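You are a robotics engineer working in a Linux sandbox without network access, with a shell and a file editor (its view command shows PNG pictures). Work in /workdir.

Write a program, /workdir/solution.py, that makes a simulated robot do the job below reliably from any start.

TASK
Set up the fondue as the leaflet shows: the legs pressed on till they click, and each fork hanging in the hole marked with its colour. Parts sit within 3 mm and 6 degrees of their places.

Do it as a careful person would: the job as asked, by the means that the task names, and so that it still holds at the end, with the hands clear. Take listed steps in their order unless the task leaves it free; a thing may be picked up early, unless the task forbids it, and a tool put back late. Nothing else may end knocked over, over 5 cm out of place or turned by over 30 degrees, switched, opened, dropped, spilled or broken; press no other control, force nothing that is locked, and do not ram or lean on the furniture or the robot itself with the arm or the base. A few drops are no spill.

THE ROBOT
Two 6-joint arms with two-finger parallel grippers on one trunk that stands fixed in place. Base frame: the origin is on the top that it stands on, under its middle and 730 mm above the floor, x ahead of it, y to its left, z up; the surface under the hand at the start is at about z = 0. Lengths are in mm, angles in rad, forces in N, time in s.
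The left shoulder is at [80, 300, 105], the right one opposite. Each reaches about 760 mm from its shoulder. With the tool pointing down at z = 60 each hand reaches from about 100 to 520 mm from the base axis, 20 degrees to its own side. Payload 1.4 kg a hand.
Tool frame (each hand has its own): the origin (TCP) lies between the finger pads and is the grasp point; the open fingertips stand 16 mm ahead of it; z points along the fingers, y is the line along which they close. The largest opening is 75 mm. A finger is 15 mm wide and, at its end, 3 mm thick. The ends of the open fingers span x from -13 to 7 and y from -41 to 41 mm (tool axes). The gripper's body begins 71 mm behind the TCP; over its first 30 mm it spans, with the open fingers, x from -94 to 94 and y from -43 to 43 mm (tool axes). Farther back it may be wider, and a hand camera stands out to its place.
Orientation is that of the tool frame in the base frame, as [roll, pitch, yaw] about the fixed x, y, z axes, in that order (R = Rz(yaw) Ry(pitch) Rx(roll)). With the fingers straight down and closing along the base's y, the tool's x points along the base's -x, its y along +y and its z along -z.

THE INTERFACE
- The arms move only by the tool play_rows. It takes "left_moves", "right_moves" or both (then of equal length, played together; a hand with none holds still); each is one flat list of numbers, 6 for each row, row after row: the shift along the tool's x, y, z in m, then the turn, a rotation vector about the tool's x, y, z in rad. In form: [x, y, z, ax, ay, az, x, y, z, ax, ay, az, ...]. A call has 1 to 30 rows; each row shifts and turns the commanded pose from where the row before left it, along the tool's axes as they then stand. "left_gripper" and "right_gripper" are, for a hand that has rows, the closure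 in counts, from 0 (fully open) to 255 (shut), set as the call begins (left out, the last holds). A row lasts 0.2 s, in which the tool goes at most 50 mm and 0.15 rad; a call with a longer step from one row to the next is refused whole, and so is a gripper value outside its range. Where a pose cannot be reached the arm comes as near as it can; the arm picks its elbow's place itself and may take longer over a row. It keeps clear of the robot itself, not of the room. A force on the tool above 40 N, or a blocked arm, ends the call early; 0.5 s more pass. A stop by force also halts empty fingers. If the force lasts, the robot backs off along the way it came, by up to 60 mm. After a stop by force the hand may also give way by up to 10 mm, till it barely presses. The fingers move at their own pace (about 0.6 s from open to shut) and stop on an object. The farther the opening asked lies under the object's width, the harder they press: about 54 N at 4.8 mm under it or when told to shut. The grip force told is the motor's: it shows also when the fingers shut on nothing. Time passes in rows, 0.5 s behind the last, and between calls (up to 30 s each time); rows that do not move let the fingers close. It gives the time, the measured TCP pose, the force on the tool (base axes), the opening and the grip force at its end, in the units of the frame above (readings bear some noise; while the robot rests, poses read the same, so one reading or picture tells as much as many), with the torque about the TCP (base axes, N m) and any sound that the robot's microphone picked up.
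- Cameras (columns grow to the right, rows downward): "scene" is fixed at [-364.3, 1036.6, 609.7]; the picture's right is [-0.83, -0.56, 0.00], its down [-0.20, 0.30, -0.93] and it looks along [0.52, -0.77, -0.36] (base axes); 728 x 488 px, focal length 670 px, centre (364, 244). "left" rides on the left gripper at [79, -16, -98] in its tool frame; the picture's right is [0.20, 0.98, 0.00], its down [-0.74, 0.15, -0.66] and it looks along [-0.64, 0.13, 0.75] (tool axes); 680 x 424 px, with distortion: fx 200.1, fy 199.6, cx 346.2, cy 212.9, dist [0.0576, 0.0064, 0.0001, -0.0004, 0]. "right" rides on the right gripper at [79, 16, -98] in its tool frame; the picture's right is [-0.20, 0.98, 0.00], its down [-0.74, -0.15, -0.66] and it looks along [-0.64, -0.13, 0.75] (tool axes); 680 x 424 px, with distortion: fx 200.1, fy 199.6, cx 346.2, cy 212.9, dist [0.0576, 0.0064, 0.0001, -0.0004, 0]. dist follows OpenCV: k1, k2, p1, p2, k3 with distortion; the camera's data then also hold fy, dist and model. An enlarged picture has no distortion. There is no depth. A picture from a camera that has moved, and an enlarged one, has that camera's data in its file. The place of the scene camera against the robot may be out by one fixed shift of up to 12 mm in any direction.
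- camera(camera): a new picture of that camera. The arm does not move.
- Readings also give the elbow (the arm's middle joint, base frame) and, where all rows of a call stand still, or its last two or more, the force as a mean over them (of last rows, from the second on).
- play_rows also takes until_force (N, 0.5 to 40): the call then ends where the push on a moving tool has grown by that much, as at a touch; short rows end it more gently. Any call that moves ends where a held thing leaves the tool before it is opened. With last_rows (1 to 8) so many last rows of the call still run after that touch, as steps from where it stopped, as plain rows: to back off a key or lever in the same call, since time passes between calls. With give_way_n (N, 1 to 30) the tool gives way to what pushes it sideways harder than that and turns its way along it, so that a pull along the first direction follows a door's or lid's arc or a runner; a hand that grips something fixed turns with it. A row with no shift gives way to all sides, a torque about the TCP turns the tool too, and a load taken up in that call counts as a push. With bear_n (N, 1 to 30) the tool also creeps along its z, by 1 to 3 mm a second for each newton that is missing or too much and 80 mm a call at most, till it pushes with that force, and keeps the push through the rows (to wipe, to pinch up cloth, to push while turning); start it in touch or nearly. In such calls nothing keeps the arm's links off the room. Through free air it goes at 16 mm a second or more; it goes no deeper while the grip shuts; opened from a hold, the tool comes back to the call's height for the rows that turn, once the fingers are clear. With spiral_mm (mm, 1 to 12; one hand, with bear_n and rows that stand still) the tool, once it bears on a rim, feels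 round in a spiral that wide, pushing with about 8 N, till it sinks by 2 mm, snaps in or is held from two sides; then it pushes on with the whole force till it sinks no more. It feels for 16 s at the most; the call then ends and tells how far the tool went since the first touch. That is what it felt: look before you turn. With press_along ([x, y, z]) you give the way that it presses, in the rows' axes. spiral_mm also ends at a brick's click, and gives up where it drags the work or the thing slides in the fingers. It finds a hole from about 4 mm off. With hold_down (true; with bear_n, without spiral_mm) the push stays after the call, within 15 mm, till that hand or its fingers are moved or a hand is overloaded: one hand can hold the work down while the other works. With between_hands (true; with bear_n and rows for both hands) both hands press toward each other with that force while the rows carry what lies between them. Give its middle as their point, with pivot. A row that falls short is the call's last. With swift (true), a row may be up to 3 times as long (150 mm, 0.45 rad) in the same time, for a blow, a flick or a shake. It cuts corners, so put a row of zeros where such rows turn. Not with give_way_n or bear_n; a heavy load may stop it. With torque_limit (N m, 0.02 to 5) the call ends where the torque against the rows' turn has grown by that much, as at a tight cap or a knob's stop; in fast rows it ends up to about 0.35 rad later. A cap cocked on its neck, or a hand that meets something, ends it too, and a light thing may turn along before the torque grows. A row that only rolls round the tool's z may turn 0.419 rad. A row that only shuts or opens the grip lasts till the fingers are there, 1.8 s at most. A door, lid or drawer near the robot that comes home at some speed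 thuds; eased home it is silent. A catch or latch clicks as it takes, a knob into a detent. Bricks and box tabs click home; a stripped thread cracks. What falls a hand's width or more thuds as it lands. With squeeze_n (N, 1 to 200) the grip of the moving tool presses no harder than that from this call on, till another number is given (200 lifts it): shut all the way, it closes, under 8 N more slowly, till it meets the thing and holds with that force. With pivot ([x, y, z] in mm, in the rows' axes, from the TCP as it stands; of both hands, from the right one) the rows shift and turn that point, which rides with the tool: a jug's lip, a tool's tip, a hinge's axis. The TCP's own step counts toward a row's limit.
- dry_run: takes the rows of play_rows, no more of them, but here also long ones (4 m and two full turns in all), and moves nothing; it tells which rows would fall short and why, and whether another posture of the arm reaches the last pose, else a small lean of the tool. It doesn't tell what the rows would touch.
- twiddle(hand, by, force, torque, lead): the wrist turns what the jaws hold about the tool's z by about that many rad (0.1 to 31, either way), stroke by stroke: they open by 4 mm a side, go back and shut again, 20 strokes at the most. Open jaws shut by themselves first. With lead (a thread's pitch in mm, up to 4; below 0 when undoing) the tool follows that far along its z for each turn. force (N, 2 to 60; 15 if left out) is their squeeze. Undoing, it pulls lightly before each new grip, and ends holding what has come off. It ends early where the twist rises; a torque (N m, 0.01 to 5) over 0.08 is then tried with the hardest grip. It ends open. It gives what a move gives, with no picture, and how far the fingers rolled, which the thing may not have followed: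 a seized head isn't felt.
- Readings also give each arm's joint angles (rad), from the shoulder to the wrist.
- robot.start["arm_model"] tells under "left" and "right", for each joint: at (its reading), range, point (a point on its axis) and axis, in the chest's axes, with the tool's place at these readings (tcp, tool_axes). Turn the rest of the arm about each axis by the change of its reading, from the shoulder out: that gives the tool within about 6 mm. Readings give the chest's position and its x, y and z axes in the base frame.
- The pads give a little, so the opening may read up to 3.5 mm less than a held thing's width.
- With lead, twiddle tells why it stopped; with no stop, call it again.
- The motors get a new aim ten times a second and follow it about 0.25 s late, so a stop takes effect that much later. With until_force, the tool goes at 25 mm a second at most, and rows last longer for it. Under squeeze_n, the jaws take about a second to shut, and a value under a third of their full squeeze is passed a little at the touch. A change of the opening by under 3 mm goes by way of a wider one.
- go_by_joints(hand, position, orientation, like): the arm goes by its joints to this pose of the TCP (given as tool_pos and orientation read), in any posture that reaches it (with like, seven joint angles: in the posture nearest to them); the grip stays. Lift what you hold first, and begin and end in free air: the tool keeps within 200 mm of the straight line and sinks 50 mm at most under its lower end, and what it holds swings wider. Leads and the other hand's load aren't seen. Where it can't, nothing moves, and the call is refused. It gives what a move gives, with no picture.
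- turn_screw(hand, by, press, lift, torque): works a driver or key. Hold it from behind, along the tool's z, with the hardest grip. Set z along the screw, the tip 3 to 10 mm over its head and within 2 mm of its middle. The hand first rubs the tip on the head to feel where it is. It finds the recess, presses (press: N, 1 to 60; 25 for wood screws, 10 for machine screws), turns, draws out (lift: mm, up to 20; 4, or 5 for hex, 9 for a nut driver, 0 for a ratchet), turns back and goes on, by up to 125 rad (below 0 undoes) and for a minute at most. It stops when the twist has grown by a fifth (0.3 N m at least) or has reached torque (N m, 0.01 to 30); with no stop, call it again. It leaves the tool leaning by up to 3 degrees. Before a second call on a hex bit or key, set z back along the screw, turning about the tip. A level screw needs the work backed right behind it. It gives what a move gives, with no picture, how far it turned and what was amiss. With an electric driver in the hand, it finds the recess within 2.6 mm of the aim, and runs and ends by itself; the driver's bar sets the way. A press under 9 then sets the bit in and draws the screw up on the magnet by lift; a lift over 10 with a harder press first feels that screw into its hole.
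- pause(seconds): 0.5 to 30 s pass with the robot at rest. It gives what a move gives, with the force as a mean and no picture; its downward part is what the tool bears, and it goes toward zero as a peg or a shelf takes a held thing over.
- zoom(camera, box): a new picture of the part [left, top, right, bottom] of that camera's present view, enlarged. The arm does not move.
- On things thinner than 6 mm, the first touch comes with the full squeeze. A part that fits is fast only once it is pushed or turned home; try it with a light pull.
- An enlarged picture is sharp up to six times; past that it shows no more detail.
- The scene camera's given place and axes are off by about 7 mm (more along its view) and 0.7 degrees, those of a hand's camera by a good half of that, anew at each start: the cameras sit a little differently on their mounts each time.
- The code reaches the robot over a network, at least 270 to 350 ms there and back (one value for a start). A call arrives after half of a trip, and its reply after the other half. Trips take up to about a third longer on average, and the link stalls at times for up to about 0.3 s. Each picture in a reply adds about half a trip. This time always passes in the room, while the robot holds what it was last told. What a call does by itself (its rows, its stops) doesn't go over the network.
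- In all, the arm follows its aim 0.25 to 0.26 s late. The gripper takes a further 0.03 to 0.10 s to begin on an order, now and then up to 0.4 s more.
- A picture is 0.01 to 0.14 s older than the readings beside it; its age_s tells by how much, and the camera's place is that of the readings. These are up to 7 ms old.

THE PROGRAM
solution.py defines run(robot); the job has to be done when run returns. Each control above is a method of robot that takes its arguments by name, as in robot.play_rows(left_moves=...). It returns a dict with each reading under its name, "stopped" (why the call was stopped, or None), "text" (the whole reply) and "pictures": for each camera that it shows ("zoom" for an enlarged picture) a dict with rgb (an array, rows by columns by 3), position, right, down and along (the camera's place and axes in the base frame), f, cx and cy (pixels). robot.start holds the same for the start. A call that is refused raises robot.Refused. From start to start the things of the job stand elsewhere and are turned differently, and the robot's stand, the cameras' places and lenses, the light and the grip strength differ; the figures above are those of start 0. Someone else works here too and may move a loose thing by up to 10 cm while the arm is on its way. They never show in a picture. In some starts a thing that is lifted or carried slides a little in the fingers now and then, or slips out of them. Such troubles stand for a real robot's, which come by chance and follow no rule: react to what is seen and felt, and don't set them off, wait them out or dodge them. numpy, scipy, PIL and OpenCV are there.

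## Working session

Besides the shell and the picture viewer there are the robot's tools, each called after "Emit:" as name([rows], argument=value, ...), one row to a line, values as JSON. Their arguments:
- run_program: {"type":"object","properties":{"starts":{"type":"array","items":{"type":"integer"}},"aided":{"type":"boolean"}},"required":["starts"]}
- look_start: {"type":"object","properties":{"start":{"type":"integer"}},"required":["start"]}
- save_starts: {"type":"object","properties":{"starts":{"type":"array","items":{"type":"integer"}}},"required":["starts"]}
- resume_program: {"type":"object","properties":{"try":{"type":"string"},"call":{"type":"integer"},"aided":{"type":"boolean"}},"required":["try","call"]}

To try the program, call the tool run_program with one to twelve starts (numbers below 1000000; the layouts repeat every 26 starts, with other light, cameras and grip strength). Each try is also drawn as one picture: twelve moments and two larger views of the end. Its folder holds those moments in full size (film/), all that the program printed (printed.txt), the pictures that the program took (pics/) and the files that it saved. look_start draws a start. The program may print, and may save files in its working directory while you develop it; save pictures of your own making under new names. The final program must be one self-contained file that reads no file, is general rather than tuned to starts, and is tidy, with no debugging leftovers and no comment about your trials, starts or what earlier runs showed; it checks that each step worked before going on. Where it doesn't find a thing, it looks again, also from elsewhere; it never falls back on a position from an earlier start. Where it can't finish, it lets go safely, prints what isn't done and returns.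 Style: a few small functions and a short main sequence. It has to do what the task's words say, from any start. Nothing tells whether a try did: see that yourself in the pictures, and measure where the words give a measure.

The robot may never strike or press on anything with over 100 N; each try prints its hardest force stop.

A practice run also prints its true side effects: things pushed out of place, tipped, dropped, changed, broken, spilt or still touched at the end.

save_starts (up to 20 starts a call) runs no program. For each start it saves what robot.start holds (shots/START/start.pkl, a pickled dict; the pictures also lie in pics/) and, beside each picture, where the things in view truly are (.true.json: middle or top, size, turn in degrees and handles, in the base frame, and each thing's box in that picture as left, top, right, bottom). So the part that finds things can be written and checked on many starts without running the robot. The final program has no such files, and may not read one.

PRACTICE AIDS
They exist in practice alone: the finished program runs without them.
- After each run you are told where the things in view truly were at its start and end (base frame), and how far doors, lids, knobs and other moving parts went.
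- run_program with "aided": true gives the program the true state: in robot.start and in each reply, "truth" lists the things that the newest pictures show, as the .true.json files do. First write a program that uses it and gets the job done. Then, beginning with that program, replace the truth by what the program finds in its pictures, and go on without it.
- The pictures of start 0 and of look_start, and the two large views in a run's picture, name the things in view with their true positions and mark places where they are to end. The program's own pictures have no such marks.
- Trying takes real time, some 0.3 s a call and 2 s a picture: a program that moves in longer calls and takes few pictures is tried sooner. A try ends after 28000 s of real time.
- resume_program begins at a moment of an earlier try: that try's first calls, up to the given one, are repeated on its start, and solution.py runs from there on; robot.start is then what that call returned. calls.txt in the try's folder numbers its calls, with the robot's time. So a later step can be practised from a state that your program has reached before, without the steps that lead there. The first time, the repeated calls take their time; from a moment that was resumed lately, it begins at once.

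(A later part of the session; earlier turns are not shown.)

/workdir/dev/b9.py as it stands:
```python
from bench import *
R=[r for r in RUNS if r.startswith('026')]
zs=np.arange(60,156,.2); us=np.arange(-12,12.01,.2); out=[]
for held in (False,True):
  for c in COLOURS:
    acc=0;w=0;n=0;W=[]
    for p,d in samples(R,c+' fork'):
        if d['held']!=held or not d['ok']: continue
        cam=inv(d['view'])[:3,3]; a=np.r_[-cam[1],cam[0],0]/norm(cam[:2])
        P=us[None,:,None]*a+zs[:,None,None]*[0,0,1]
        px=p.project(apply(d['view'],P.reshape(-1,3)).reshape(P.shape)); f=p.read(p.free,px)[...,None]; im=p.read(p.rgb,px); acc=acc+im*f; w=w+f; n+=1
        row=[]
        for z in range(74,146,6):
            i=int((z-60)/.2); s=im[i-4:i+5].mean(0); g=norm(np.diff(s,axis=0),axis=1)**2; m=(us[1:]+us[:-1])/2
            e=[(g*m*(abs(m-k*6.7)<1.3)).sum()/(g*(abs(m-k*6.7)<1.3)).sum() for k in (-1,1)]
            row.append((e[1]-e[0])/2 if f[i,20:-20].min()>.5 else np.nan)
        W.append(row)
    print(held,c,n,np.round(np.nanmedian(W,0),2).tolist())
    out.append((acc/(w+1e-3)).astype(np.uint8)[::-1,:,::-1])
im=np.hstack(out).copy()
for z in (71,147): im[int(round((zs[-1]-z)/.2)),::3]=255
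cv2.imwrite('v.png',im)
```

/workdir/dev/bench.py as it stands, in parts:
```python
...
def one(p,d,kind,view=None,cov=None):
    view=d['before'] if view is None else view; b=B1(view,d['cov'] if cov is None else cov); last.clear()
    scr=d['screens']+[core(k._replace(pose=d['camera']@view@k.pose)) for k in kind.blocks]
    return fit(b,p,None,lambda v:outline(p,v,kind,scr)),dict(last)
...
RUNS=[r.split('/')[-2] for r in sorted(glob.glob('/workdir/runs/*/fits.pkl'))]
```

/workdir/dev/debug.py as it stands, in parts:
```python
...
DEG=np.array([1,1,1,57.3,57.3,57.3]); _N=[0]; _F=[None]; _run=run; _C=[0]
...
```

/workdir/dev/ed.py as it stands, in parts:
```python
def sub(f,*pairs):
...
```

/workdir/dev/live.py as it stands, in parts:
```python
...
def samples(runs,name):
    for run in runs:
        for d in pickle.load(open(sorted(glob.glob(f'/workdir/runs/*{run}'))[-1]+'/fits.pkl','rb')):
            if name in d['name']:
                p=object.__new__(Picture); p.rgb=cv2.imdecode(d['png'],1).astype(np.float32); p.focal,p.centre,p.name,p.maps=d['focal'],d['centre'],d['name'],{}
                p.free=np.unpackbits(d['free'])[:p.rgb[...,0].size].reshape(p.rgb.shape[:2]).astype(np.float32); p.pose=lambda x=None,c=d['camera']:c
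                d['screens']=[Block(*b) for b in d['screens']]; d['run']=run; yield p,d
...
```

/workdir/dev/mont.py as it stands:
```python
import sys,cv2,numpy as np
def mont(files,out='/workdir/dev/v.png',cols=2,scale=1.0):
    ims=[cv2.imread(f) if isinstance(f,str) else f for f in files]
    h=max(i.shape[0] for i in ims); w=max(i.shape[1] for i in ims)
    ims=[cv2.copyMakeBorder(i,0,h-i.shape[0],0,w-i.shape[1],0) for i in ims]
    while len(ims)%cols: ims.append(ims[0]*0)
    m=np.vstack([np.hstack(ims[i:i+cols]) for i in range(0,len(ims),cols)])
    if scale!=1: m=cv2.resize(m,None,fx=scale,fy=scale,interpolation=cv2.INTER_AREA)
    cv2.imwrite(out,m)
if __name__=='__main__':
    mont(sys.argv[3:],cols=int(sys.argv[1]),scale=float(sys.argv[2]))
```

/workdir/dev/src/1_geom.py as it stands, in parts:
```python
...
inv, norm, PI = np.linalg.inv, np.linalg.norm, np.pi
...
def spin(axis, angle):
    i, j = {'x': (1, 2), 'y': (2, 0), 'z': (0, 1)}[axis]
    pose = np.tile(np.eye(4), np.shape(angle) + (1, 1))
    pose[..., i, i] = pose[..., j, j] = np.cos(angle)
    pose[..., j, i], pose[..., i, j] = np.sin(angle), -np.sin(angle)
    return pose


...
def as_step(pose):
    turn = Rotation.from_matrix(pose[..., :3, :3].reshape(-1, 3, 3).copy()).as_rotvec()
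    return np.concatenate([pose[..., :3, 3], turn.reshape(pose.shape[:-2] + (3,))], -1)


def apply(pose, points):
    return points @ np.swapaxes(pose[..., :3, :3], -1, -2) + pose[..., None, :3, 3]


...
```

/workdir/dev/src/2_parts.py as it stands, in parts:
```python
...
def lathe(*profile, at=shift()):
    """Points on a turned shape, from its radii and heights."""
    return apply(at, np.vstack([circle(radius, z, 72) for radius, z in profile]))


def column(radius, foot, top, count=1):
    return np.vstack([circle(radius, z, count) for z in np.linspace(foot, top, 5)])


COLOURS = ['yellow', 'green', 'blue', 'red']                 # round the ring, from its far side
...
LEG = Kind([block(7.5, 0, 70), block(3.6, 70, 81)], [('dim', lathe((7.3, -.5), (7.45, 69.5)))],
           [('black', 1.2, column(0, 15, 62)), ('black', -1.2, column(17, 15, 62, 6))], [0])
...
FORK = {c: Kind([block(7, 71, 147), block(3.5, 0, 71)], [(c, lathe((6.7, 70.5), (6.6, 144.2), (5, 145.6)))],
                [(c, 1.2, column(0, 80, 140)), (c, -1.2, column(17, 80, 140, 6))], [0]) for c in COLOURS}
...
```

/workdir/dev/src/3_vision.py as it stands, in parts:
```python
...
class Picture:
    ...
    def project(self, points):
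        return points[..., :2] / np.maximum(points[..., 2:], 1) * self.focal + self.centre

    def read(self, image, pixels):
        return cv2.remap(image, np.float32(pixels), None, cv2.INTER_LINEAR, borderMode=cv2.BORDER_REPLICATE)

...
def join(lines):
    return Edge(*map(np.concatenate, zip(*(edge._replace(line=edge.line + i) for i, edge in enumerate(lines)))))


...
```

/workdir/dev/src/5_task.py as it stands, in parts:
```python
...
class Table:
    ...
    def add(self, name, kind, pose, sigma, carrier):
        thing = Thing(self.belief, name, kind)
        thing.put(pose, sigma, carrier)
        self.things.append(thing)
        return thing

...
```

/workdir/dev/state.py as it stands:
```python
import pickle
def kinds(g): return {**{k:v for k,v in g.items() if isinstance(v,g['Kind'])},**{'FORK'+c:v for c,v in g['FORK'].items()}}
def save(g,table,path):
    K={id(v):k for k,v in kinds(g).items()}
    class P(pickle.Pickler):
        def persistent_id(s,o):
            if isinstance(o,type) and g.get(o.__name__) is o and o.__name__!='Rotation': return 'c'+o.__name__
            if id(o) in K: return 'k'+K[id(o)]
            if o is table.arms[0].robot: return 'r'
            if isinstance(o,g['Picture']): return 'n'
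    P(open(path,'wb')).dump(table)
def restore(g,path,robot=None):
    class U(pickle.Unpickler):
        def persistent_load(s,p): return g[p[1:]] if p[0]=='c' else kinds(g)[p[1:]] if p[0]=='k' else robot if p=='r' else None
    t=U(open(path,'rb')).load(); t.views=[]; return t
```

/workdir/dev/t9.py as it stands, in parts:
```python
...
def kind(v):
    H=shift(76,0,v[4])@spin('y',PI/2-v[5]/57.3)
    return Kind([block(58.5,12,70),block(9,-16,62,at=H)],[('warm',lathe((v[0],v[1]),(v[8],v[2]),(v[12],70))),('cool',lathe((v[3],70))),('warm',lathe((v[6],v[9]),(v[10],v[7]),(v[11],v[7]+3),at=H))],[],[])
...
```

View /workdir/dev/v.png

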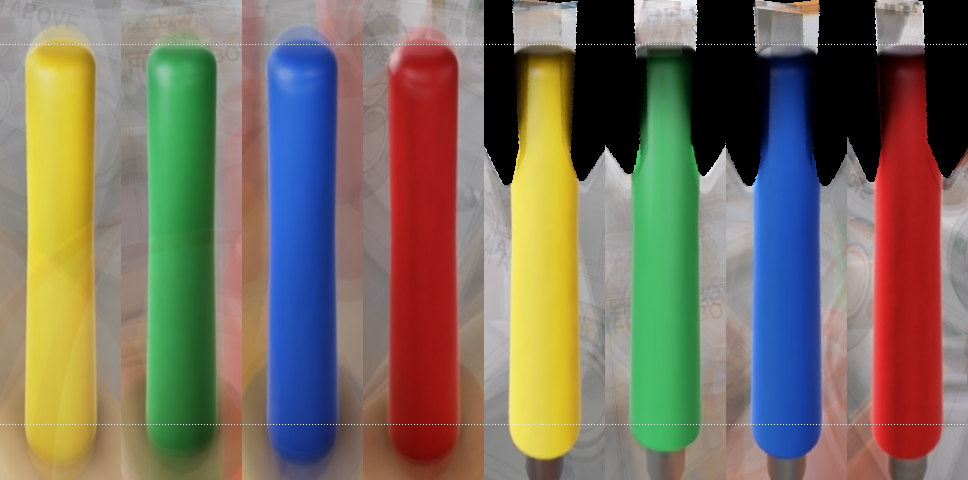

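```bash
cd /workdir/dev; cat live.py | head -40; cat fm.py; ls ../runs/027*/fits.pkl; grep -n -A60 '#### job 8' ../runs/027_start94/debug.txt | cut -c1-170
```

```text
import sys,glob; sys.path.insert(0,'/workdir/dev')
exec(''.join(open(f).read() for f in sorted(glob.glob('/workdir/dev/src/[1-6]_*.py')))+open('/workdir/dev/debug.py').read())
_F[0]=sys.stdout
import state
def get(run,call): return state.restore(globals(),glob.glob(sorted(glob.glob(f'/workdir/runs/*{run}'))[-1]+f'/state_{call}_*.pkl')[0])
import pickle
def samples(runs,name):
    for run in runs:
        for d in pickle.load(open(sorted(glob.glob(f'/workdir/runs/*{run}'))[-1]+'/fits.pkl','rb')):
            if name in d['name']:
                p=object.__new__(Picture); p.rgb=cv2.imdecode(d['png'],1).astype(np.float32); p.focal,p.centre,p.name,p.maps=d['focal'],d['centre'],d['name'],{}
                p.free=np.unpackbits(d['free'])[:p.rgb[...,0].size].reshape(p.rgb.shape[:2]).astype(np.float32); p.pose=lambda x=None,c=d['camera']:c
                d['screens']=[Block(*b) for b in d['screens']]; d['run']=run; yield p,d
def sheet(ims,cols=2,scale=1):
    ims=[cv2.resize(i,(int(680*scale),int(423*scale)),interpolation=cv2.INTER_AREA) for i in ims]; ims+=[ims[0]*0]*(-len(ims)%cols)
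    cv2.imwrite('/workdir/dev/v.png',np.vstack([np.hstack(ims[i:i+cols]) for i in range(0,len(ims),cols)]))
plan=_plan
import sys,glob; sys.path.insert(0,'/workdir/dev')
from mont import mont
r=sorted(glob.glob('/workdir/runs/*'+sys.argv[1]))[-1]; n=sys.argv[2:]
mont([f'{r}/fits/{i}.jpg' for i in n],cols=2 if len(n)<5 else 3,scale=1 if len(n)<5 else .7)
../runs/027_start100/fits.pkl
../runs/027_start102/fits.pkl
../runs/027_start103/fits.pkl
../runs/027_start82/fits.pkl
../runs/027_start91/fits.pkl
1052:#### job 8 call 529 t 992.6
1053-== blue fork
1054- grip left (8, 44) cost 3.86 h138
1055-  route 0 ends [75.3 61.3] lack 0.0
1056-   fit 627 c538 blue fork OK n110 s1.00 u3 [ 3.2 -1.9  0.6 -0.1 -0.1 -0.1  0.5] 3.7px/mm
1057-  settle [ 0.5  1.5  1.7 -0.1  0.  -0.2] bias [-2.7 -4.4  5.1 -6.4 -4.3  0.8] F [ 0.   1.9 -2.1]
1058-   fit 628 c541 blue fork OK n115 s1.00 u3 [ 0.7 -0.7  1.3 -0.1 -0.2 -0.   0.4] 4.3px/mm
1059-  settle [-0.4 -1.1  2.8  0.4 -0.4 -0.2] bias [-2.2 -2.9  5.8 -5.8 -4.5  1.3] F [-0.4 -0.4  0.1]
1060-  settle [ 0.2 -0.2  1.6  0.1 -0.3 -0.1] bias [-2.1 -2.   6.3 -5.8 -4.   1.5] F [-0.5  2.1 -2.7]
1061-   fit 629 c545 blue fork OK n102 s0.94 u1 [-0.1  0.9 -0.4  0.1  0.   0.   0.3] 4.5px/mm
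1062- at grasp [-1.8 -0.6 -1.8  0.2 -0.4 -0.1]
1063- opening 13.0
1064-   fit 630 c548 blue fork OK n80 s1.00 u2 [-0.5  0.3  0.5  0.4  0.9  0.   0.2] 4.4px/mm
1065-   fit 631 c548 blue fork OK n80 s1.00 u1 [-0.4  0.2  0.7  0.3  0.7 -0.   0.1] 4.4px/mm
1066-   fit 632 c548 blue fork OK n80 s1.00 u1 [-2.6  1.  -0.1  1.2  3.  -0.5  0.5] 4.4px/mm
1067-  sees blue fork [41, 36, 31] 
1068-  route 2 ends [13.2 14. ] lack 3.9
1069-  settle [-0.6  0.4  0.2  0.1  0.1  0.1] bias [-2.3 -1.6  6.5 -6.3 -5.   1. ] F [ 2.1 -3.3  4.8]
1070-   fit 633 c552 blue fork OK n82 s1.00 u1 [-0.1 -0.  -0.1  0.1  0.  -0.2  0.3] 4.6px/mm
1071-   fit 634 c552 blue fork OK n81 s1.00 u0 [-0.2 -0.  -0.1  0.1  0.1 -0.1  0.3] 4.6px/mm
1072-   fit 635 c552 blue fork OK n77 s0.99 u1 [-4.3  1.2  0.   1.   3.1 -0.8  0.3] 4.6px/mm
1073-  sees blue fork [42, 36, 29] 
1074-   fit 636 c553 ring OK n347 s0.90 u5 [ 0.8 -1.6 -0.9  0.9 -0.2  0.4 -0.4] 2.6px/mm
1075-   fit 637 c553 board OK n40 s1.00 u0 [-0.1  0.1  0.   0.   0.   0.   0. ] 2.2px/mm
1076-   fit 638 c553 pot OK n205 s0.73 u7 [-0.3 -1.2  0.8  0.3 -0.2 -0.2  0.5] 2.5px/mm
1077-   fit 639 c553 ring OK n347 s0.91 u3 [ 0.8 -1.6 -0.9  0.9 -0.3  0.4 -0.4] 2.6px/mm
1078-   fit 640 c553 board OK n41 s1.00 u0 [-0.1  0.1  0.   0.   0.   0.   0.1] 2.2px/mm
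1079-   fit 641 c553 pot OK n205 s0.73 u9 [-1.1 -1.   1.2  0.5 -0.4  0.1  0.5] 2.5px/mm
1080-  sees board [236, 206] 
1081-   fit 642 c553 ring OK n85 s0.91 u3 [ 0.1  0.  -0.   0.1  0.  -0.  -0.5] 2.4px/mm
1082- hover [-1.5  1.6 86.3 -0.9  0.3 -0.7]
1083-  settle [ 0.2  0.2 -0.   0.1 -0.2  0.1] bias [-2.7 -0.4  5.3 -5.1 -5.4 -0.1] F [1.  1.5 0.5]
1084-   fit 643 c555 blue fork OK n81 s1.00 u1 [-0.3  0.   0.   0.   0.2  0.1  0.3] 4.6px/mm
1085-   fit 644 c555 blue fork OK n81 s1.00 u1 [-0.4 -0.   0.1 -0.   0.2  0.   0.2] 4.6px/mm
1086-   fit 645 c555 blue fork OK n80 s1.00 u2 [-3.6  1.1 -0.6  1.1  3.2  0.4  0.5] 4.6px/mm
1087-  sees blue fork [42, 36, 31] 
1088-   fit 646 c556 ring OK n349 s0.91 u3 [-0.4 -0.9 -0.2 -0.1  0.  -0.2 -0.4] 2.6px/mm
1089-   fit 647 c556 board OK n44 s1.00 u0 [ 0. -0.  0. -0. -0. -0.  0.] 2.3px/mm
1090-   fit 648 c556 pot OK n197 s0.73 u2 [-0.1 -0.   0.1  0.2 -0.1 -0.   0.3] 2.5px/mm
1091-   fit 649 c556 ring OK n348 s0.91 u1 [-0.4 -0.9 -0.2 -0.   0.  -0.2 -0.4] 2.6px/mm
1092-   fit 650 c556 board OK n44 s1.00 u0 [ 0.  -0.1  0.  -0.  -0.  -0.   0. ] 2.3px/mm
1093-   fit 651 c556 pot OK n197 s0.74 u2 [-0.1  0.   0.1  0.2 -0.1 -0.   0.3] 2.6px/mm
1094-  sees board [237, 208] 
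1095-   fit 652 c556 ring OK n93 s0.92 u2 [ 0.1 -0.   0.   0.   0.  -0.  -0.5] 2.5px/mm
1096- hover [ 0.8  0.5 75.2 -0.1  0.   0.1]
1097-  settle [ 0.4  1.2 -0.6  0.1  0.3 -0. ] bias [-7.6 -0.1  4.6 -5.2 -7.7 -2.1] F [-0.6 -1.   1.2]
1098-  settle [-0.4 -1.6 -1.   0.   0.2  0.2] bias [-6.  -1.6  4.5 -4.7 -7.5 -1.7] F [ 1.2  0.5 -0.9]
1099-  settle [-0.1 -0.1  0.5  0.1 -0.  -0. ] bias [-6.1 -1.5  5.1 -4.9 -7.9 -1.9] F [-0.6  1.  -1.1]
1100-   fit 653 c560 blue fork OK n81 s0.99 u1 [-0.3 -0.  -0.1  0.   0.2  0.2  0.2] 4.6px/mm
1101-   fit 654 c560 blue fork OK n80 s0.99 u1 [-0.4 -0.1 -0.  -0.1  0.3  0.   0.2] 4.6px/mm
1102-   fit 655 c560 blue fork OK n80 s1.00 u1 [-3.8  0.7 -0.8  1.   3.4  0.3  0.4] 4.6px/mm
1103-  sees blue fork [41, 35, 31] 
1104-   fit 656 c561 ring OK n345 s0.92 u11 [ 0.5  1.2 -0.1  0.   0.   0.2 -0.4] 2.6px/mm
1105-   fit 657 c561 board OK n45 s1.00 u1 [ 0.1  0.2  0.   0.1 -0.   0.   0. ] 2.3px/mm
1106-   fit 658 c561 pot OK n190 s0.77 u1 [ 0.   0.1  0.1  0.2 -0.1 -0.   0.2] 2.6px/mm
1107-   fit 659 c561 ring OK n345 s0.92 u1 [ 0.5  1.3 -0.1  0.  -0.   0.2 -0.4] 2.6px/mm
1108-   fit 660 c561 board OK n45 s1.00 u0 [ 0.   0.1  0.   0.  -0.   0.   0.1] 2.3px/mm
1109-   fit 661 c561 pot OK n190 s0.77 u2 [ 0.   0.   0.1  0.2 -0.1 -0.   0.2] 2.6px/mm
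1110-  sees board [244, 211] 
1111-   fit 662 c561 ring OK n89 s0.94 u3 [ 0.1  0.   0.1  0.  -0.   0.  -0.5] 2.5px/mm
1112- hover [-0.8 -1.2 75.5 -0.1  0.3 -0. ]
```

```bash
cd /workdir/dev; python3 fm.py 027_start94 629 630 653 656
```

```text
(no output)
```

View /workdir/dev/v.png

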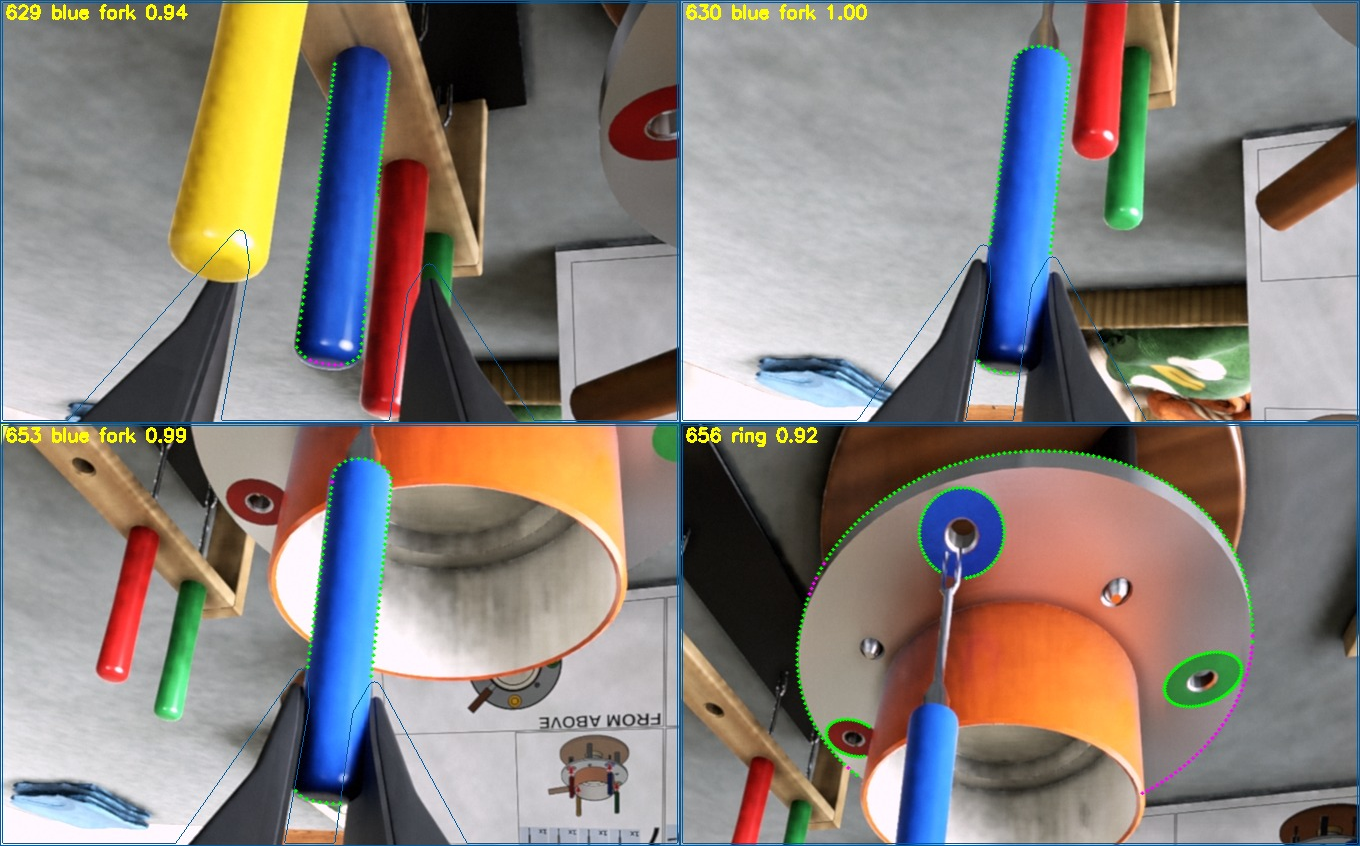

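```bash
cd /workdir/dev; cat > b10.py <<'E'
from bench import *
R=[r for r in RUNS if r[:3] in('026','027')]
zs=np.arange(-10,80,.2); us=np.arange(-8,8.01,.2); out=[]; keep=[]
for run in R:
    f=None; seen=set()
    for p,d in samples([run],''):
        if 'fork' in d['name'] and d['held']:
            if f is None or norm(f['camera']-d['camera'])>3: f=d
        elif d['name']=='ring' and f is not None and d['n']-f['n']<4:
            cam=inv(f['view'])[:3,3]; a=np.r_[-cam[1],cam[0],0]/norm(cam[:2])
            P=us[None,:,None]*a+zs[:,None,None]*[0,0,1]
            if f['name'] not in seen:
                im=p.read(p.rgb,p.project(apply(f['view'],P.reshape(-1,3)).reshape(P.shape))).clip(0,255).astype(np.uint8)[::-1,:,::-1].copy()
                im[int(80/.2),::4]=255; cv2.putText(im,'%.0f'%np.degrees(np.arctan2(a[1],a[0])),(2,445),0,.5,(0,255,255),1)
                out.append(im); seen.add(f['name'])
            f=None
print(len(out)); out=out[:32]; out+=[out[0]*0]*(-len(out)%16)
cv2.imwrite('v.png',np.vstack([np.hstack(out[i:i+16]) for i in range(0,len(out),16)]))
E
python3 b10.py; ls ../runs/027*/fits.pkl | wc -l
```

```text
19
7
```

View /workdir/dev/v.png

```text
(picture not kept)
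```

```bash
cd /workdir/dev; ls ../runs/027*/fits.pkl | wc -l; cat /tmp/bash_jobs.1000/7245212f27ca/rc; python3 b9.py; cat b6.py
```

```text
12
0
False yellow 15 [7.11, 6.99, 6.9, 6.8, 6.73, 6.64, 6.56, 6.6, 6.71, 6.8, 6.88, 6.96]
False green 19 [6.93, 6.89, 6.81, 6.73, 6.62, 6.54, 6.45, 6.54, 6.67, 6.75, 6.89, 6.95]
False blue 22 [7.04, 6.95, 6.84, 6.75, 6.66, 6.58, 6.52, 6.63, 6.76, 6.83, 6.92, 6.96]
False red 11 [6.92, 6.87, 6.77, 6.71, 6.64, 6.53, 6.48, 6.58, 6.67, 6.76, 6.87, 6.98]
True yellow 11 [7.06, 6.96, 6.87, 6.76, 6.69, 6.71, 6.57, 6.66, nan, nan, nan, nan]
True green 20 [7.07, 6.96, 6.88, 6.81, 6.74, 6.69, 6.62, 6.7, nan, nan, nan, nan]
True blue 18 [7.08, 7.01, 6.92, 6.82, 6.69, 6.61, 6.51, 6.56, nan, nan, nan, nan]
True red 8 [6.97, 6.89, 6.81, 6.73, 6.65, 6.57, 6.54, 6.63, nan, nan, nan, nan]
from bench import *
R=[r for r in RUNS if r.startswith('026')]
def score(S,kind,label):
    out=[]
    for p,d in S:
        ok,r=one(p,d,kind,d['view'],np.diag(np.square([1,1,1,.005,.005,.005])))
        if ok: 
            pic,view,step,edge,off,good=r['a']; out.append(np.mean(np.where(good,np.minimum((off-step[6])**2,1),1)))
    print(label,len(out),'%.4f'%np.mean(out),flush=True)
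live.roam=lambda *a:np.zeros(6)
import itertools
S=list(itertools.islice((s for s in samples(R,'ring') if s[1]['held']),0,200,2))
for rh,rp,z in [(80,13.9,7),(80.5,13.9,7),(81,13.9,7),(81,14,7),(81,14,7.3),(81,14,7.6),(81.5,14,7.3),(80,14,7.3)]:
    score(S,RING._replace(outlines=[RING.outlines[0]]+[(c,lathe((rp,z),at=shift(*p))) for c,p in zip(COLOURS,circle(rh,0,4))]),(rh,rp,z))
S=list(itertools.islice((s for s in samples(R,'board') if s[1]['n']<45),0,400,4))
for rp in (66.6,67.2,67.6,68,68.4):
    P=[shift(*p) for p in circle(rp,0,4,PI/4)]
    score(S,BOARD._replace(outlines=[BOARD.outlines[0]]+[('any', lathe((3.8, 16), (3.8, 26.4), (2.65, 28), at=pin)) for pin in P]+[('cool', lathe((2.65, 28), at=pin)) for pin in P]),rp)/workdir/dev/b9.py:18: RuntimeWarning: All-NaN slice encountered
  print(held,c,n,np.round(np.nanmedian(W,0),2).tolist())
```

```bash
cd /workdir/dev; rm -rf src_027; cp -r src src_027; cat ed.py; cat > e.py <<'E'
from ed import sub
sub(2,"Kind = namedtuple('Kind', 'blocks outlines spots turns')","Kind = namedtuple('Kind', 'blocks outlines spots turns waist', defaults=[([0], [1])])",
"turns: the headings that look different.\n","turns: the headings that look different.\n# waist: heights, and the share of its outline's width that it has there.\n",
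"[(c, lathe((6.7, 70.5), (6.6, 144.2), (5, 145.6)))],","[(c, lathe((7, 71), (7, 142), (6.1, 145.3), (4, 147)))],",
"column(17, 80, 140, 6))], [0]) for c in COLOURS}","column(17, 80, 140, 6))], [0],\n                ([71, 109, 142], [1, .93, 1])) for c in COLOURS}")
sub(3,"    edge = join(lines)\n    seen","    edge = join(lines)\n    edge.points[:, :2] *= np.interp(edge.points[:, 2:], *kind.waist)\n    seen")
E
python3 e.py; cat > b11.py <<'E'
from bench import *
R=[r for r in RUNS if r[:3] in('026','027')]
live.roam=lambda *a:np.zeros(6)
def firsts(name,lim=60):
    H=[];F=[]
    for run in R:
        prev=None
        for p,d in samples([run],name):
            p.rgb=p.rgb.astype(np.uint8);p.free=p.free.astype(np.uint8)
            if d['held'] and prev and not prev[1]['held'] and d['n']-prev[1]['n']==1: H.append((p,d)); F.append(prev)
            prev=(p,d)
    return H[:lim],F[:lim]
def free(S,kind,label):
    out=[]
    for p,d in S:
        a,b=p.rgb,p.free; p.rgb,p.free=a.astype(np.float32),b.astype(np.float32)
        ok,r=one(p,d,kind(d),d['view'],np.diag(np.square([8,8,8,.15,.15,.01])))
        p.rgb,p.free=a,b
        if ok>0:
            cam=inv(d['before'])[:3,3]; T=spin('z',np.arctan2(cam[1],cam[0]))
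            pic,view,step,edge,off,good=r['a']
            out.append(np.r_[as_step(inv(d['before']@T)@r['view']@T)*DEG,step[6],100*np.mean(np.where(good,np.minimum((off-step[6])**2,1),1))])
    print(label,len(out),'med',np.round(np.median(out,0),2).tolist(),'sd',np.round(np.std(out,0),2).tolist(),flush=True)
if __name__=='__main__':
    H,F=firsts('fork')
    for prof,w in [(((6.7, 70.5), (6.6, 144.2), (5, 145.6)),1),(((7, 71), (7, 142), (6.1, 145.3), (4, 147)),.93),(((7, 71), (7, 143), (6.2, 146), (4, 147)),.93),(((7, 71), (7, 144), (4, 147)),.93),(((7, 70), (7, 143), (4, 146)),.93),(((7, 71), (7, 143), (4, 146)),.93)]:
        k=lambda d:FORK['red']._replace(outlines=[(d['name'].split()[0],lathe(*prof))],waist=([71,109,142],[1,w,1]))
        print(prof,w); free(H,k,' held'); free(F,k,' free')
E
python3 b11.py
```

```text
def sub(f,*pairs):
    p='/workdir/dev/src/'+[x for x in __import__('os').listdir('/workdir/dev/src') if x.startswith(str(f))][0]; s=open(p).read()
    for a,b in zip(pairs[::2],pairs[1::2]):
        if isinstance(a,tuple):
            i=s.index(a[0]); j=s.index(a[1],i) if a[1] else len(s); s=s[:i]+b+s[j:]
        else:
            assert s.count(a)==1,(s.count(a),a); s=s.replace(a,b)
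    open(p,'w').write(s)
((6.7, 70.5), (6.6, 144.2), (5, 145.6)) 1
 held 37 med [4.03, 0.15, -0.68, 0.06, -3.91, -0.01, 0.28, 21.3] sd [2.54, 0.3, 1.05, 0.15, 1.47, 0.22, 0.24, 7.85]
 free 37 med [-0.33, 0.12, 0.31, 0.07, 0.68, 0.01, 0.03, 32.55] sd [2.13, 1.18, 2.03, 0.45, 1.61, 0.09, 0.11, 10.41]
((7, 71), (7, 142), (6.1, 145.3), (4, 147)) 0.93
 held 37 med [-1.23, 0.02, -1.1, 0.0, -0.11, -0.0, -0.03, 14.07] sd [1.66, 0.27, 0.55, 0.15, 1.29, 0.22, 0.32, 6.35]
 free 37 med [2.01, 0.17, -1.29, 0.11, -1.77, 0.01, -0.04, 15.46] sd [2.34, 0.88, 1.51, 0.29, 1.48, 0.09, 0.08, 7.74]
((7, 71), (7, 143), (6.2, 146), (4, 147)) 0.93
 held 37 med [-1.37, 0.08, -1.12, 0.01, -0.04, -0.01, -0.03, 12.09] sd [1.54, 0.24, 0.54, 0.12, 1.15, 0.22, 0.32, 6.05]
 free 37 med [0.49, 0.12, -1.5, 0.07, -1.21, 0.01, -0.04, 16.06] sd [2.46, 0.99, 1.58, 0.39, 1.26, 0.09, 0.08, 9.58]
((7, 71), (7, 144), (4, 147)) 0.93
 held 37 med [-1.3, 0.05, -1.11, 0.0, -0.09, -0.0, -0.03, 14.2] sd [1.75, 0.28, 0.54, 0.15, 1.37, 0.22, 0.32, 6.41]
 free 37 med [-0.56, -0.25, -1.35, -0.03, -0.87, 0.01, -0.04, 13.13] sd [3.32, 0.69, 1.71, 0.3, 1.59, 0.09, 0.09, 7.72]
((7, 70), (7, 143), (4, 146)) 0.93
 held 37 med [-1.45, 0.04, -0.11, -0.0, 0.04, -0.0, 0.0, 13.69] sd [1.75, 0.28, 0.6, 0.16, 1.38, 0.22, 0.33, 6.21]
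 free 37 med [-0.57, -0.29, -0.38, -0.03, -0.87, 0.01, -0.03, 13.31] sd [3.13, 0.71, 1.62, 0.31, 1.48, 0.09, 0.08, 7.8]
((7, 71), (7, 143), (4, 146)) 0.93
 held 37 med [0.78, 0.04, -0.03, -0.0, -0.48, 0.0, -0.2, 13.67] sd [1.88, 0.29, 0.41, 0.16, 1.42, 0.22, 0.34, 5.88]
 free 37 med [0.37, -0.2, -0.37, -0.04, -0.89, 0.01, -0.03, 13.65] sd [2.49, 0.69, 1.62, 0.3, 1.25, 0.09, 0.2, 7.76]
```

```bash
cd /workdir/dev; cat > e.py <<'E'
from ed import sub
sub(2,"lathe((7, 71), (7, 142), (6.1, 145.3), (4, 147))","lathe((7, 70.8), (7, 143.7), (4, 146.7))")
E
python3 e.py; cat > b12.py <<'E'
from b11 import *
H,F=firsts('leg',70)
zs=np.arange(-12,92,.2); us=np.arange(-12,12.01,.2); out=[]
for S in (H,F):
    acc=0;w=0;W=[]
    for p,d in S:
        cam=inv(d['view'])[:3,3]; a=np.r_[-cam[1],cam[0],0]/norm(cam[:2])
        P=us[None,:,None]*a+zs[:,None,None]*[0,0,1]
        px=p.project(apply(d['view'],P.reshape(-1,3)).reshape(P.shape)); f=p.read(p.free.astype(np.float32),px)[...,None]; im=p.read(p.rgb.astype(np.float32),px); acc=acc+im*f; w=w+f
        row=[]
        for z in range(2,70,6):
            i=int((z+12)/.2); s=im[i-4:i+5].mean(0); g=norm(np.diff(s,axis=0),axis=1)**2; m=(us[1:]+us[:-1])/2
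            e=[(g*m*(abs(m-k*7.4)<1.3)).sum()/(g*(abs(m-k*7.4)<1.3)).sum() for k in (-1,1)]
            row.append((e[1]-e[0])/2 if f[i,18:-18].min()>.5 else np.nan)
        W.append(row)
    print(np.round(np.nanmedian(W,0),2).tolist())
    out.append((acc/(w+1e-3)*1.8).clip(0,255).astype(np.uint8)[::-1,:,::-1])
    for p,d in S[::18]:
        cam=inv(d['view'])[:3,3]; a=np.r_[-cam[1],cam[0],0]/norm(cam[:2]); P=us[None,:,None]*a+zs[:,None,None]*[0,0,1]
        out.append((p.read(p.rgb.astype(np.float32),p.project(apply(d['view'],P.reshape(-1,3)).reshape(P.shape)))*1.8).clip(0,255).astype(np.uint8)[::-1,:,::-1])
im=np.hstack(out).copy()
for z in (0,70,81): im[int(round((zs[-1]-z)/.2)),::3]=255
cv2.imwrite('v.png',im)
for prof in [((7.3,-.5),(7.45,69.5)),((7.5,0),(7.5,70)),((7.5,0),(7.5,69.5))]:
    k=lambda d:LEG._replace(outlines=[('dim',lathe(*prof))]); print(prof); free(H,k,' held'); free(F,k,' free')
E
python3 b12.py 2>&1 | grep -v -i warn
```

```text
  print(np.round(np.nanmedian(W,0),2).tolist())
[7.45, 7.48, 7.46, 7.45, 7.46, 7.46, 7.41, nan, nan, nan, nan, nan]
[7.33, 7.38, 7.42, 7.43, 7.46, 7.47, 7.49, 7.5, 7.51, 7.52, 7.54, 7.54]
((7.3, -0.5), (7.45, 69.5))
 held 70 med [-1.92, -0.01, -1.96, 0.16, -1.27, -0.02, 0.1, 23.15] sd [1.67, 0.23, 1.97, 0.28, 1.91, 0.12, 0.18, 12.39]
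 free 70 med [0.72, 0.1, -0.64, 0.05, -2.15, -0.01, 0.04, 23.65] sd [0.66, 0.47, 1.19, 0.11, 1.36, 0.05, 0.03, 10.18]
((7.5, 0), (7.5, 70))
 held 70 med [-3.07, 0.01, -4.06, 0.22, -2.45, -0.02, -0.11, 22.88] sd [1.65, 0.22, 2.17, 0.3, 1.8, 0.12, 0.18, 12.42]
 free 70 med [-1.55, 0.11, -1.73, 0.06, -0.77, -0.01, -0.04, 23.99] sd [0.69, 0.48, 1.25, 0.11, 1.43, 0.05, 0.03, 10.33]
((7.5, 0), (7.5, 69.5))
 held 70 med [-2.83, 0.02, -3.72, 0.25, -2.87, -0.02, -0.12, 22.32] sd [1.67, 0.22, 2.23, 0.3, 1.94, 0.12, 0.18, 11.58]
 free 70 med [-1.59, 0.11, -1.15, 0.05, -0.79, -0.0, -0.04, 23.19] sd [0.68, 0.48, 1.26, 0.11, 1.4, 0.05, 0.03, 9.82]
```

View /workdir/dev/v.png

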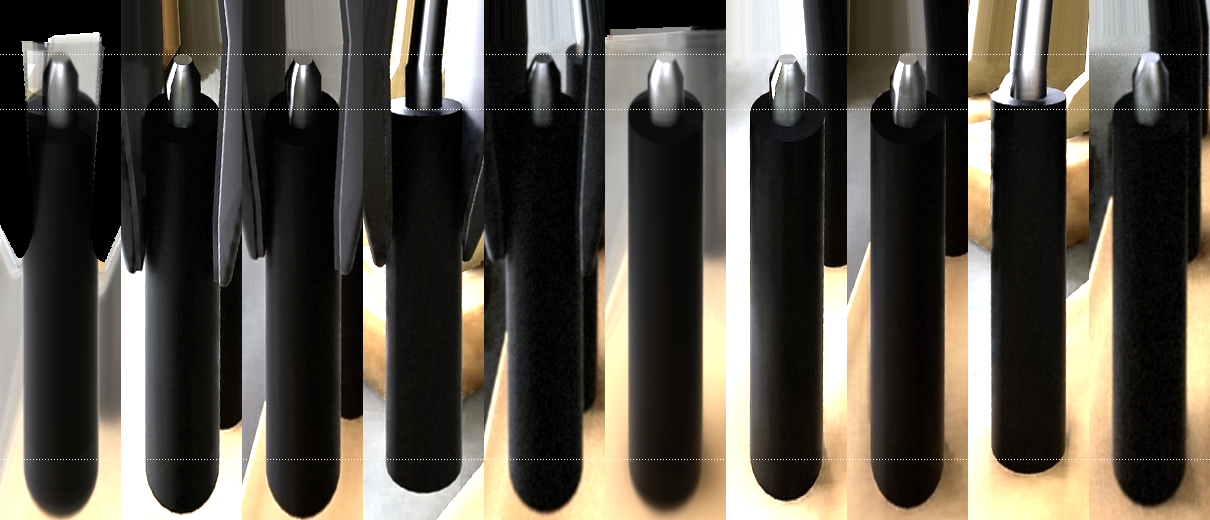

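```bash
cd /workdir/dev; cat t20.py; python3 t20.py 027; grep -h -B4 -A0 'TROUBLE it does not go\|TROUBLE it does not click' ../runs/027_start{97,95,99,100}/debug.txt | grep -v 'fit\|sees' | cut -c1-130 | head -60
```

```text
import glob,sys,re,numpy as np,collections
np.set_printoptions(precision=2,suppress=True)
D=collections.defaultdict(list)
for run in sorted(sum((glob.glob('/workdir/runs/'+a+'*') for a in sys.argv[1:]),[])):
    for l in open(run+'/debug.txt'):
        if l.startswith('== '): name=l.split()[-1]
        m=re.match(r' grip (\w+) \((\d+), (\d+)\)',l)
        if m: side,ti,k=m[1],int(m[2]),int(m[3])
        m=re.match(r' (hover|down to \S+|press) [^\[]*\[([^\]]*)\]',l)
        if m:
            v=np.array(m[2].split(),float); a=np.radians(k*7.5); R=np.array([[np.cos(a),np.sin(a)],[-np.sin(a),np.cos(a)]]); v=np.r_[R@v[:2],v[2]]
            if m[1]=='hover': hover=v; first=True
            elif first:
                first=False; h=float(m[1].split()[-1]); D[name,side,'stuck' if v[2]>h+2.3 else 'in'].append(np.r_[hover[:2],v])
            elif m[1]=='down to 0' or 'snap' in l: D[name,side,'home'].append(np.r_[hover[:2],v])
for k in sorted(D): print(k,len(D[k]),np.median(D[k],0),np.std(D[k],0))
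('cup', 'left', 'in') 5 [-0.01  0.2   0.79 -0.12  0.6 ] [0.6  0.4  0.85 0.36 0.27]
('cup', 'right', 'in') 7 [-0.44 -0.23  1.03  0.45  0.5 ] [0.63 0.33 0.44 0.56 0.56]
('fork', 'left', 'home') 4 [-0.36 -0.23  0.14 -0.18  0.1 ] [0.88 0.41 0.59 0.17 0.71]
('fork', 'left', 'in') 7 [ 0.2  -0.19 -0.82  0.29 64.7 ] [0.88 0.89 0.61 0.62 0.97]
('fork', 'left', 'stuck') 31 [ 0.18  0.04  2.86  0.08 71.  ] [0.59 0.96 1.33 1.28 1.62]
('fork', 'right', 'home') 13 [-0.7   0.06  0.14  0.88  1.2 ] [0.63 0.81 0.51 0.7  0.82]
('fork', 'right', 'in') 13 [-0.7   0.06 -0.77  0.15 64.2 ] [0.63 0.81 0.67 0.5  0.75]
('fork', 'right', 'stuck') 27 [ 0.1   0.29  3.48  1.52 71.3 ] [0.65 0.66 1.55 1.79 1.37]
('leg', 'left', 'home') 48 [-0.14 -0.21 -0.24 -0.22 -1.55] [0.57 0.48 0.68 0.66 0.65]
('leg', 'left', 'in') 48 [-0.14 -0.21  0.26 -0.22  6.05] [0.57 0.48 0.47 0.58 0.9 ]
('leg', 'left', 'stuck') 7 [ 0.05  0.    1.77 -0.3  11.5 ] [0.55 0.47 1.93 0.96 0.42]
('light', 'right', 'in') 12 [0.16 0.05 0.72 0.04 3.55] [0.36 0.71 0.69 0.65 0.95]
('light', 'right', 'stuck') 1 [-0.19 -0.13  5.65  0.74 10.3 ] [0. 0. 0. 0. 0.]
('pot', 'left', 'home') 6 [ 0.03  0.   -1.27 -0.1   1.85] [0.76 0.52 0.54 0.69 0.59]
('pot', 'left', 'in') 6 [ 0.03  0.   -1.2  -0.22  7.85] [0.76 0.52 0.67 0.66 1.09]
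('pot', 'right', 'home') 13 [-0.22  0.07 -0.15 -0.11  1.2 ] [0.66 0.36 0.73 0.53 2.16]
('pot', 'right', 'in') 13 [-0.22  0.07 -0.42  0.11  8.3 ] [0.66 0.36 0.37 0.39 1.78]
('pot', 'right', 'stuck') 2 [-0.91 -0.76  0.14 -1.09 11.5 ] [0.4  0.22 0.25 0.05 0.1 ]
('ring', 'left', 'home') 12 [ 0.   -0.16 -0.18 -0.57  0.05] [0.42 0.52 0.37 0.45 0.53]
('ring', 'left', 'in') 12 [ 0.   -0.16 -0.18 -0.28  5.3 ] [0.42 0.52 0.31 0.6  0.79]
 hover [ 0.9  0.6 17.4 -0.1 -0.1  0.3]
 down to 7 [ 1.6  1.4 11.4 -0.  -0.9  0.1] F [ 1.5 -0.9  4.5]
TROUBLE it does not go into its seat
--
 hover [ 0.4  0.1 15.5 -0.  -0.1  0.1]
 down to 7 [ 0.7 -0.6 11.5  0.  -0.5  0. ] F [ 2.5 -1.4  3.7]
TROUBLE it does not go into its seat
--
 hover [ 0.1 -0.4 14.3 -0.1  0.1 -0.1]
 down to 7 [ 0.9  0.1 11.6 -0.  -0.6 -0.1] F [ 1.7 -1.2  1.7]
TROUBLE it does not go into its seat
--
 hover [ 0.5 -0.4 18.6 -0.   0.   0.2]
 down to 9 [ 0.4  0.  11.   0.4  0.2 -0.1] F [-3.2 -6.7 -6.4]
 down to 0 [ 0.7 -0.2  9.2  0.9  0.2 -0.3] F [-1.8 -3.  -0.9]
TROUBLE it does not go into its seat
--
 hover [ 1.1 -0.1 17.5 -0.1 -0.1  0.2]
 down to 9 [ 0.9  0.8 11.4  0.4  0.  -0.4] F [-1.  -1.4 -4.9]
TROUBLE it does not go into its seat
--
 hover [ 1.  -1.  19.4 -0.1  0.  -0.2]
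 down to 9 [ 1.   0.3 11.6  0.3  0.1 -0.2] F [1.2 4.5 1.6]
TROUBLE it does not go into its seat
--
 hover [-1.2  0.  74.5  0.1  0.3  0. ]
 down to 66 [ 5.8 -2.4 71.9 -0.5 -1.6 -0.2] F [0.7 0.3 4.8]
TROUBLE it does not go into its seat
--
 hover [-0.3 -0.1 74.9  0.  -0.2 -0. ]
 down to 66 [ 4.1 -1.1 71.6 -0.6 -1.5 -0.1] F [-0.4  0.2  4.5]
TROUBLE it does not go into its seat
--
 hover [-0.5 -0.2 74.9  0.2  0.  -0.2]
 down to 66 [ 2.8 -1.2 71.4 -0.4 -1.2 -0.1] F [-0.8  0.8  5. ]
TROUBLE it does not go into its seat
--
 hover [-0.2 -0.7 75.3 -0.  -0.  -0.1]
 down to 66 [ 5.1 -0.5 72.  -0.5 -1.6  0.1] F [-1.5 -0.8  3.4]
TROUBLE it does not go into its seat
--
 hover [ 0.4 -0.6 75.2  0.1 -0.1 -0.4]
 down to 66 [ 1.3 -1.7 74.7 -0.7 -1.5 -0.1] F [0.  0.5 6.4]
TROUBLE it does not go into its seat
--
 hover [-1.5 -0.5 75.5  0.1 -0.1  0.4]
 down to 66 [ 0.6 -1.6 74.9 -0.5 -1.5  0.2] F [-1.5  1.   2.6]
TROUBLE it does not go into its seat
--
 hover [-1.3 -2.  76.2 -0.  -0.1  0.3]
 down to 66 [-0.6 -3.  75.7 -0.7 -1.5  0.1] F [1.2 0.1 8.3]
TROUBLE it does not go into its seat
--
 hover [-2.2 -1.2 75.4  0.1  0.1  0.2]
 down to 66 [ 0.2 -2.4 74.8 -0.7 -1.4  0. ] F [0.9 0.6 4.9]
TROUBLE it does not go into its seat
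--
 hover [-2.1 -0.6 75.   0.1 -0.   0.6]
 down to 66 [ 0.3 -0.1 74.3 -0.6 -1.5  0.3] F [-3.5  1.6  2. ]
TROUBLE it does not go into its seat
```

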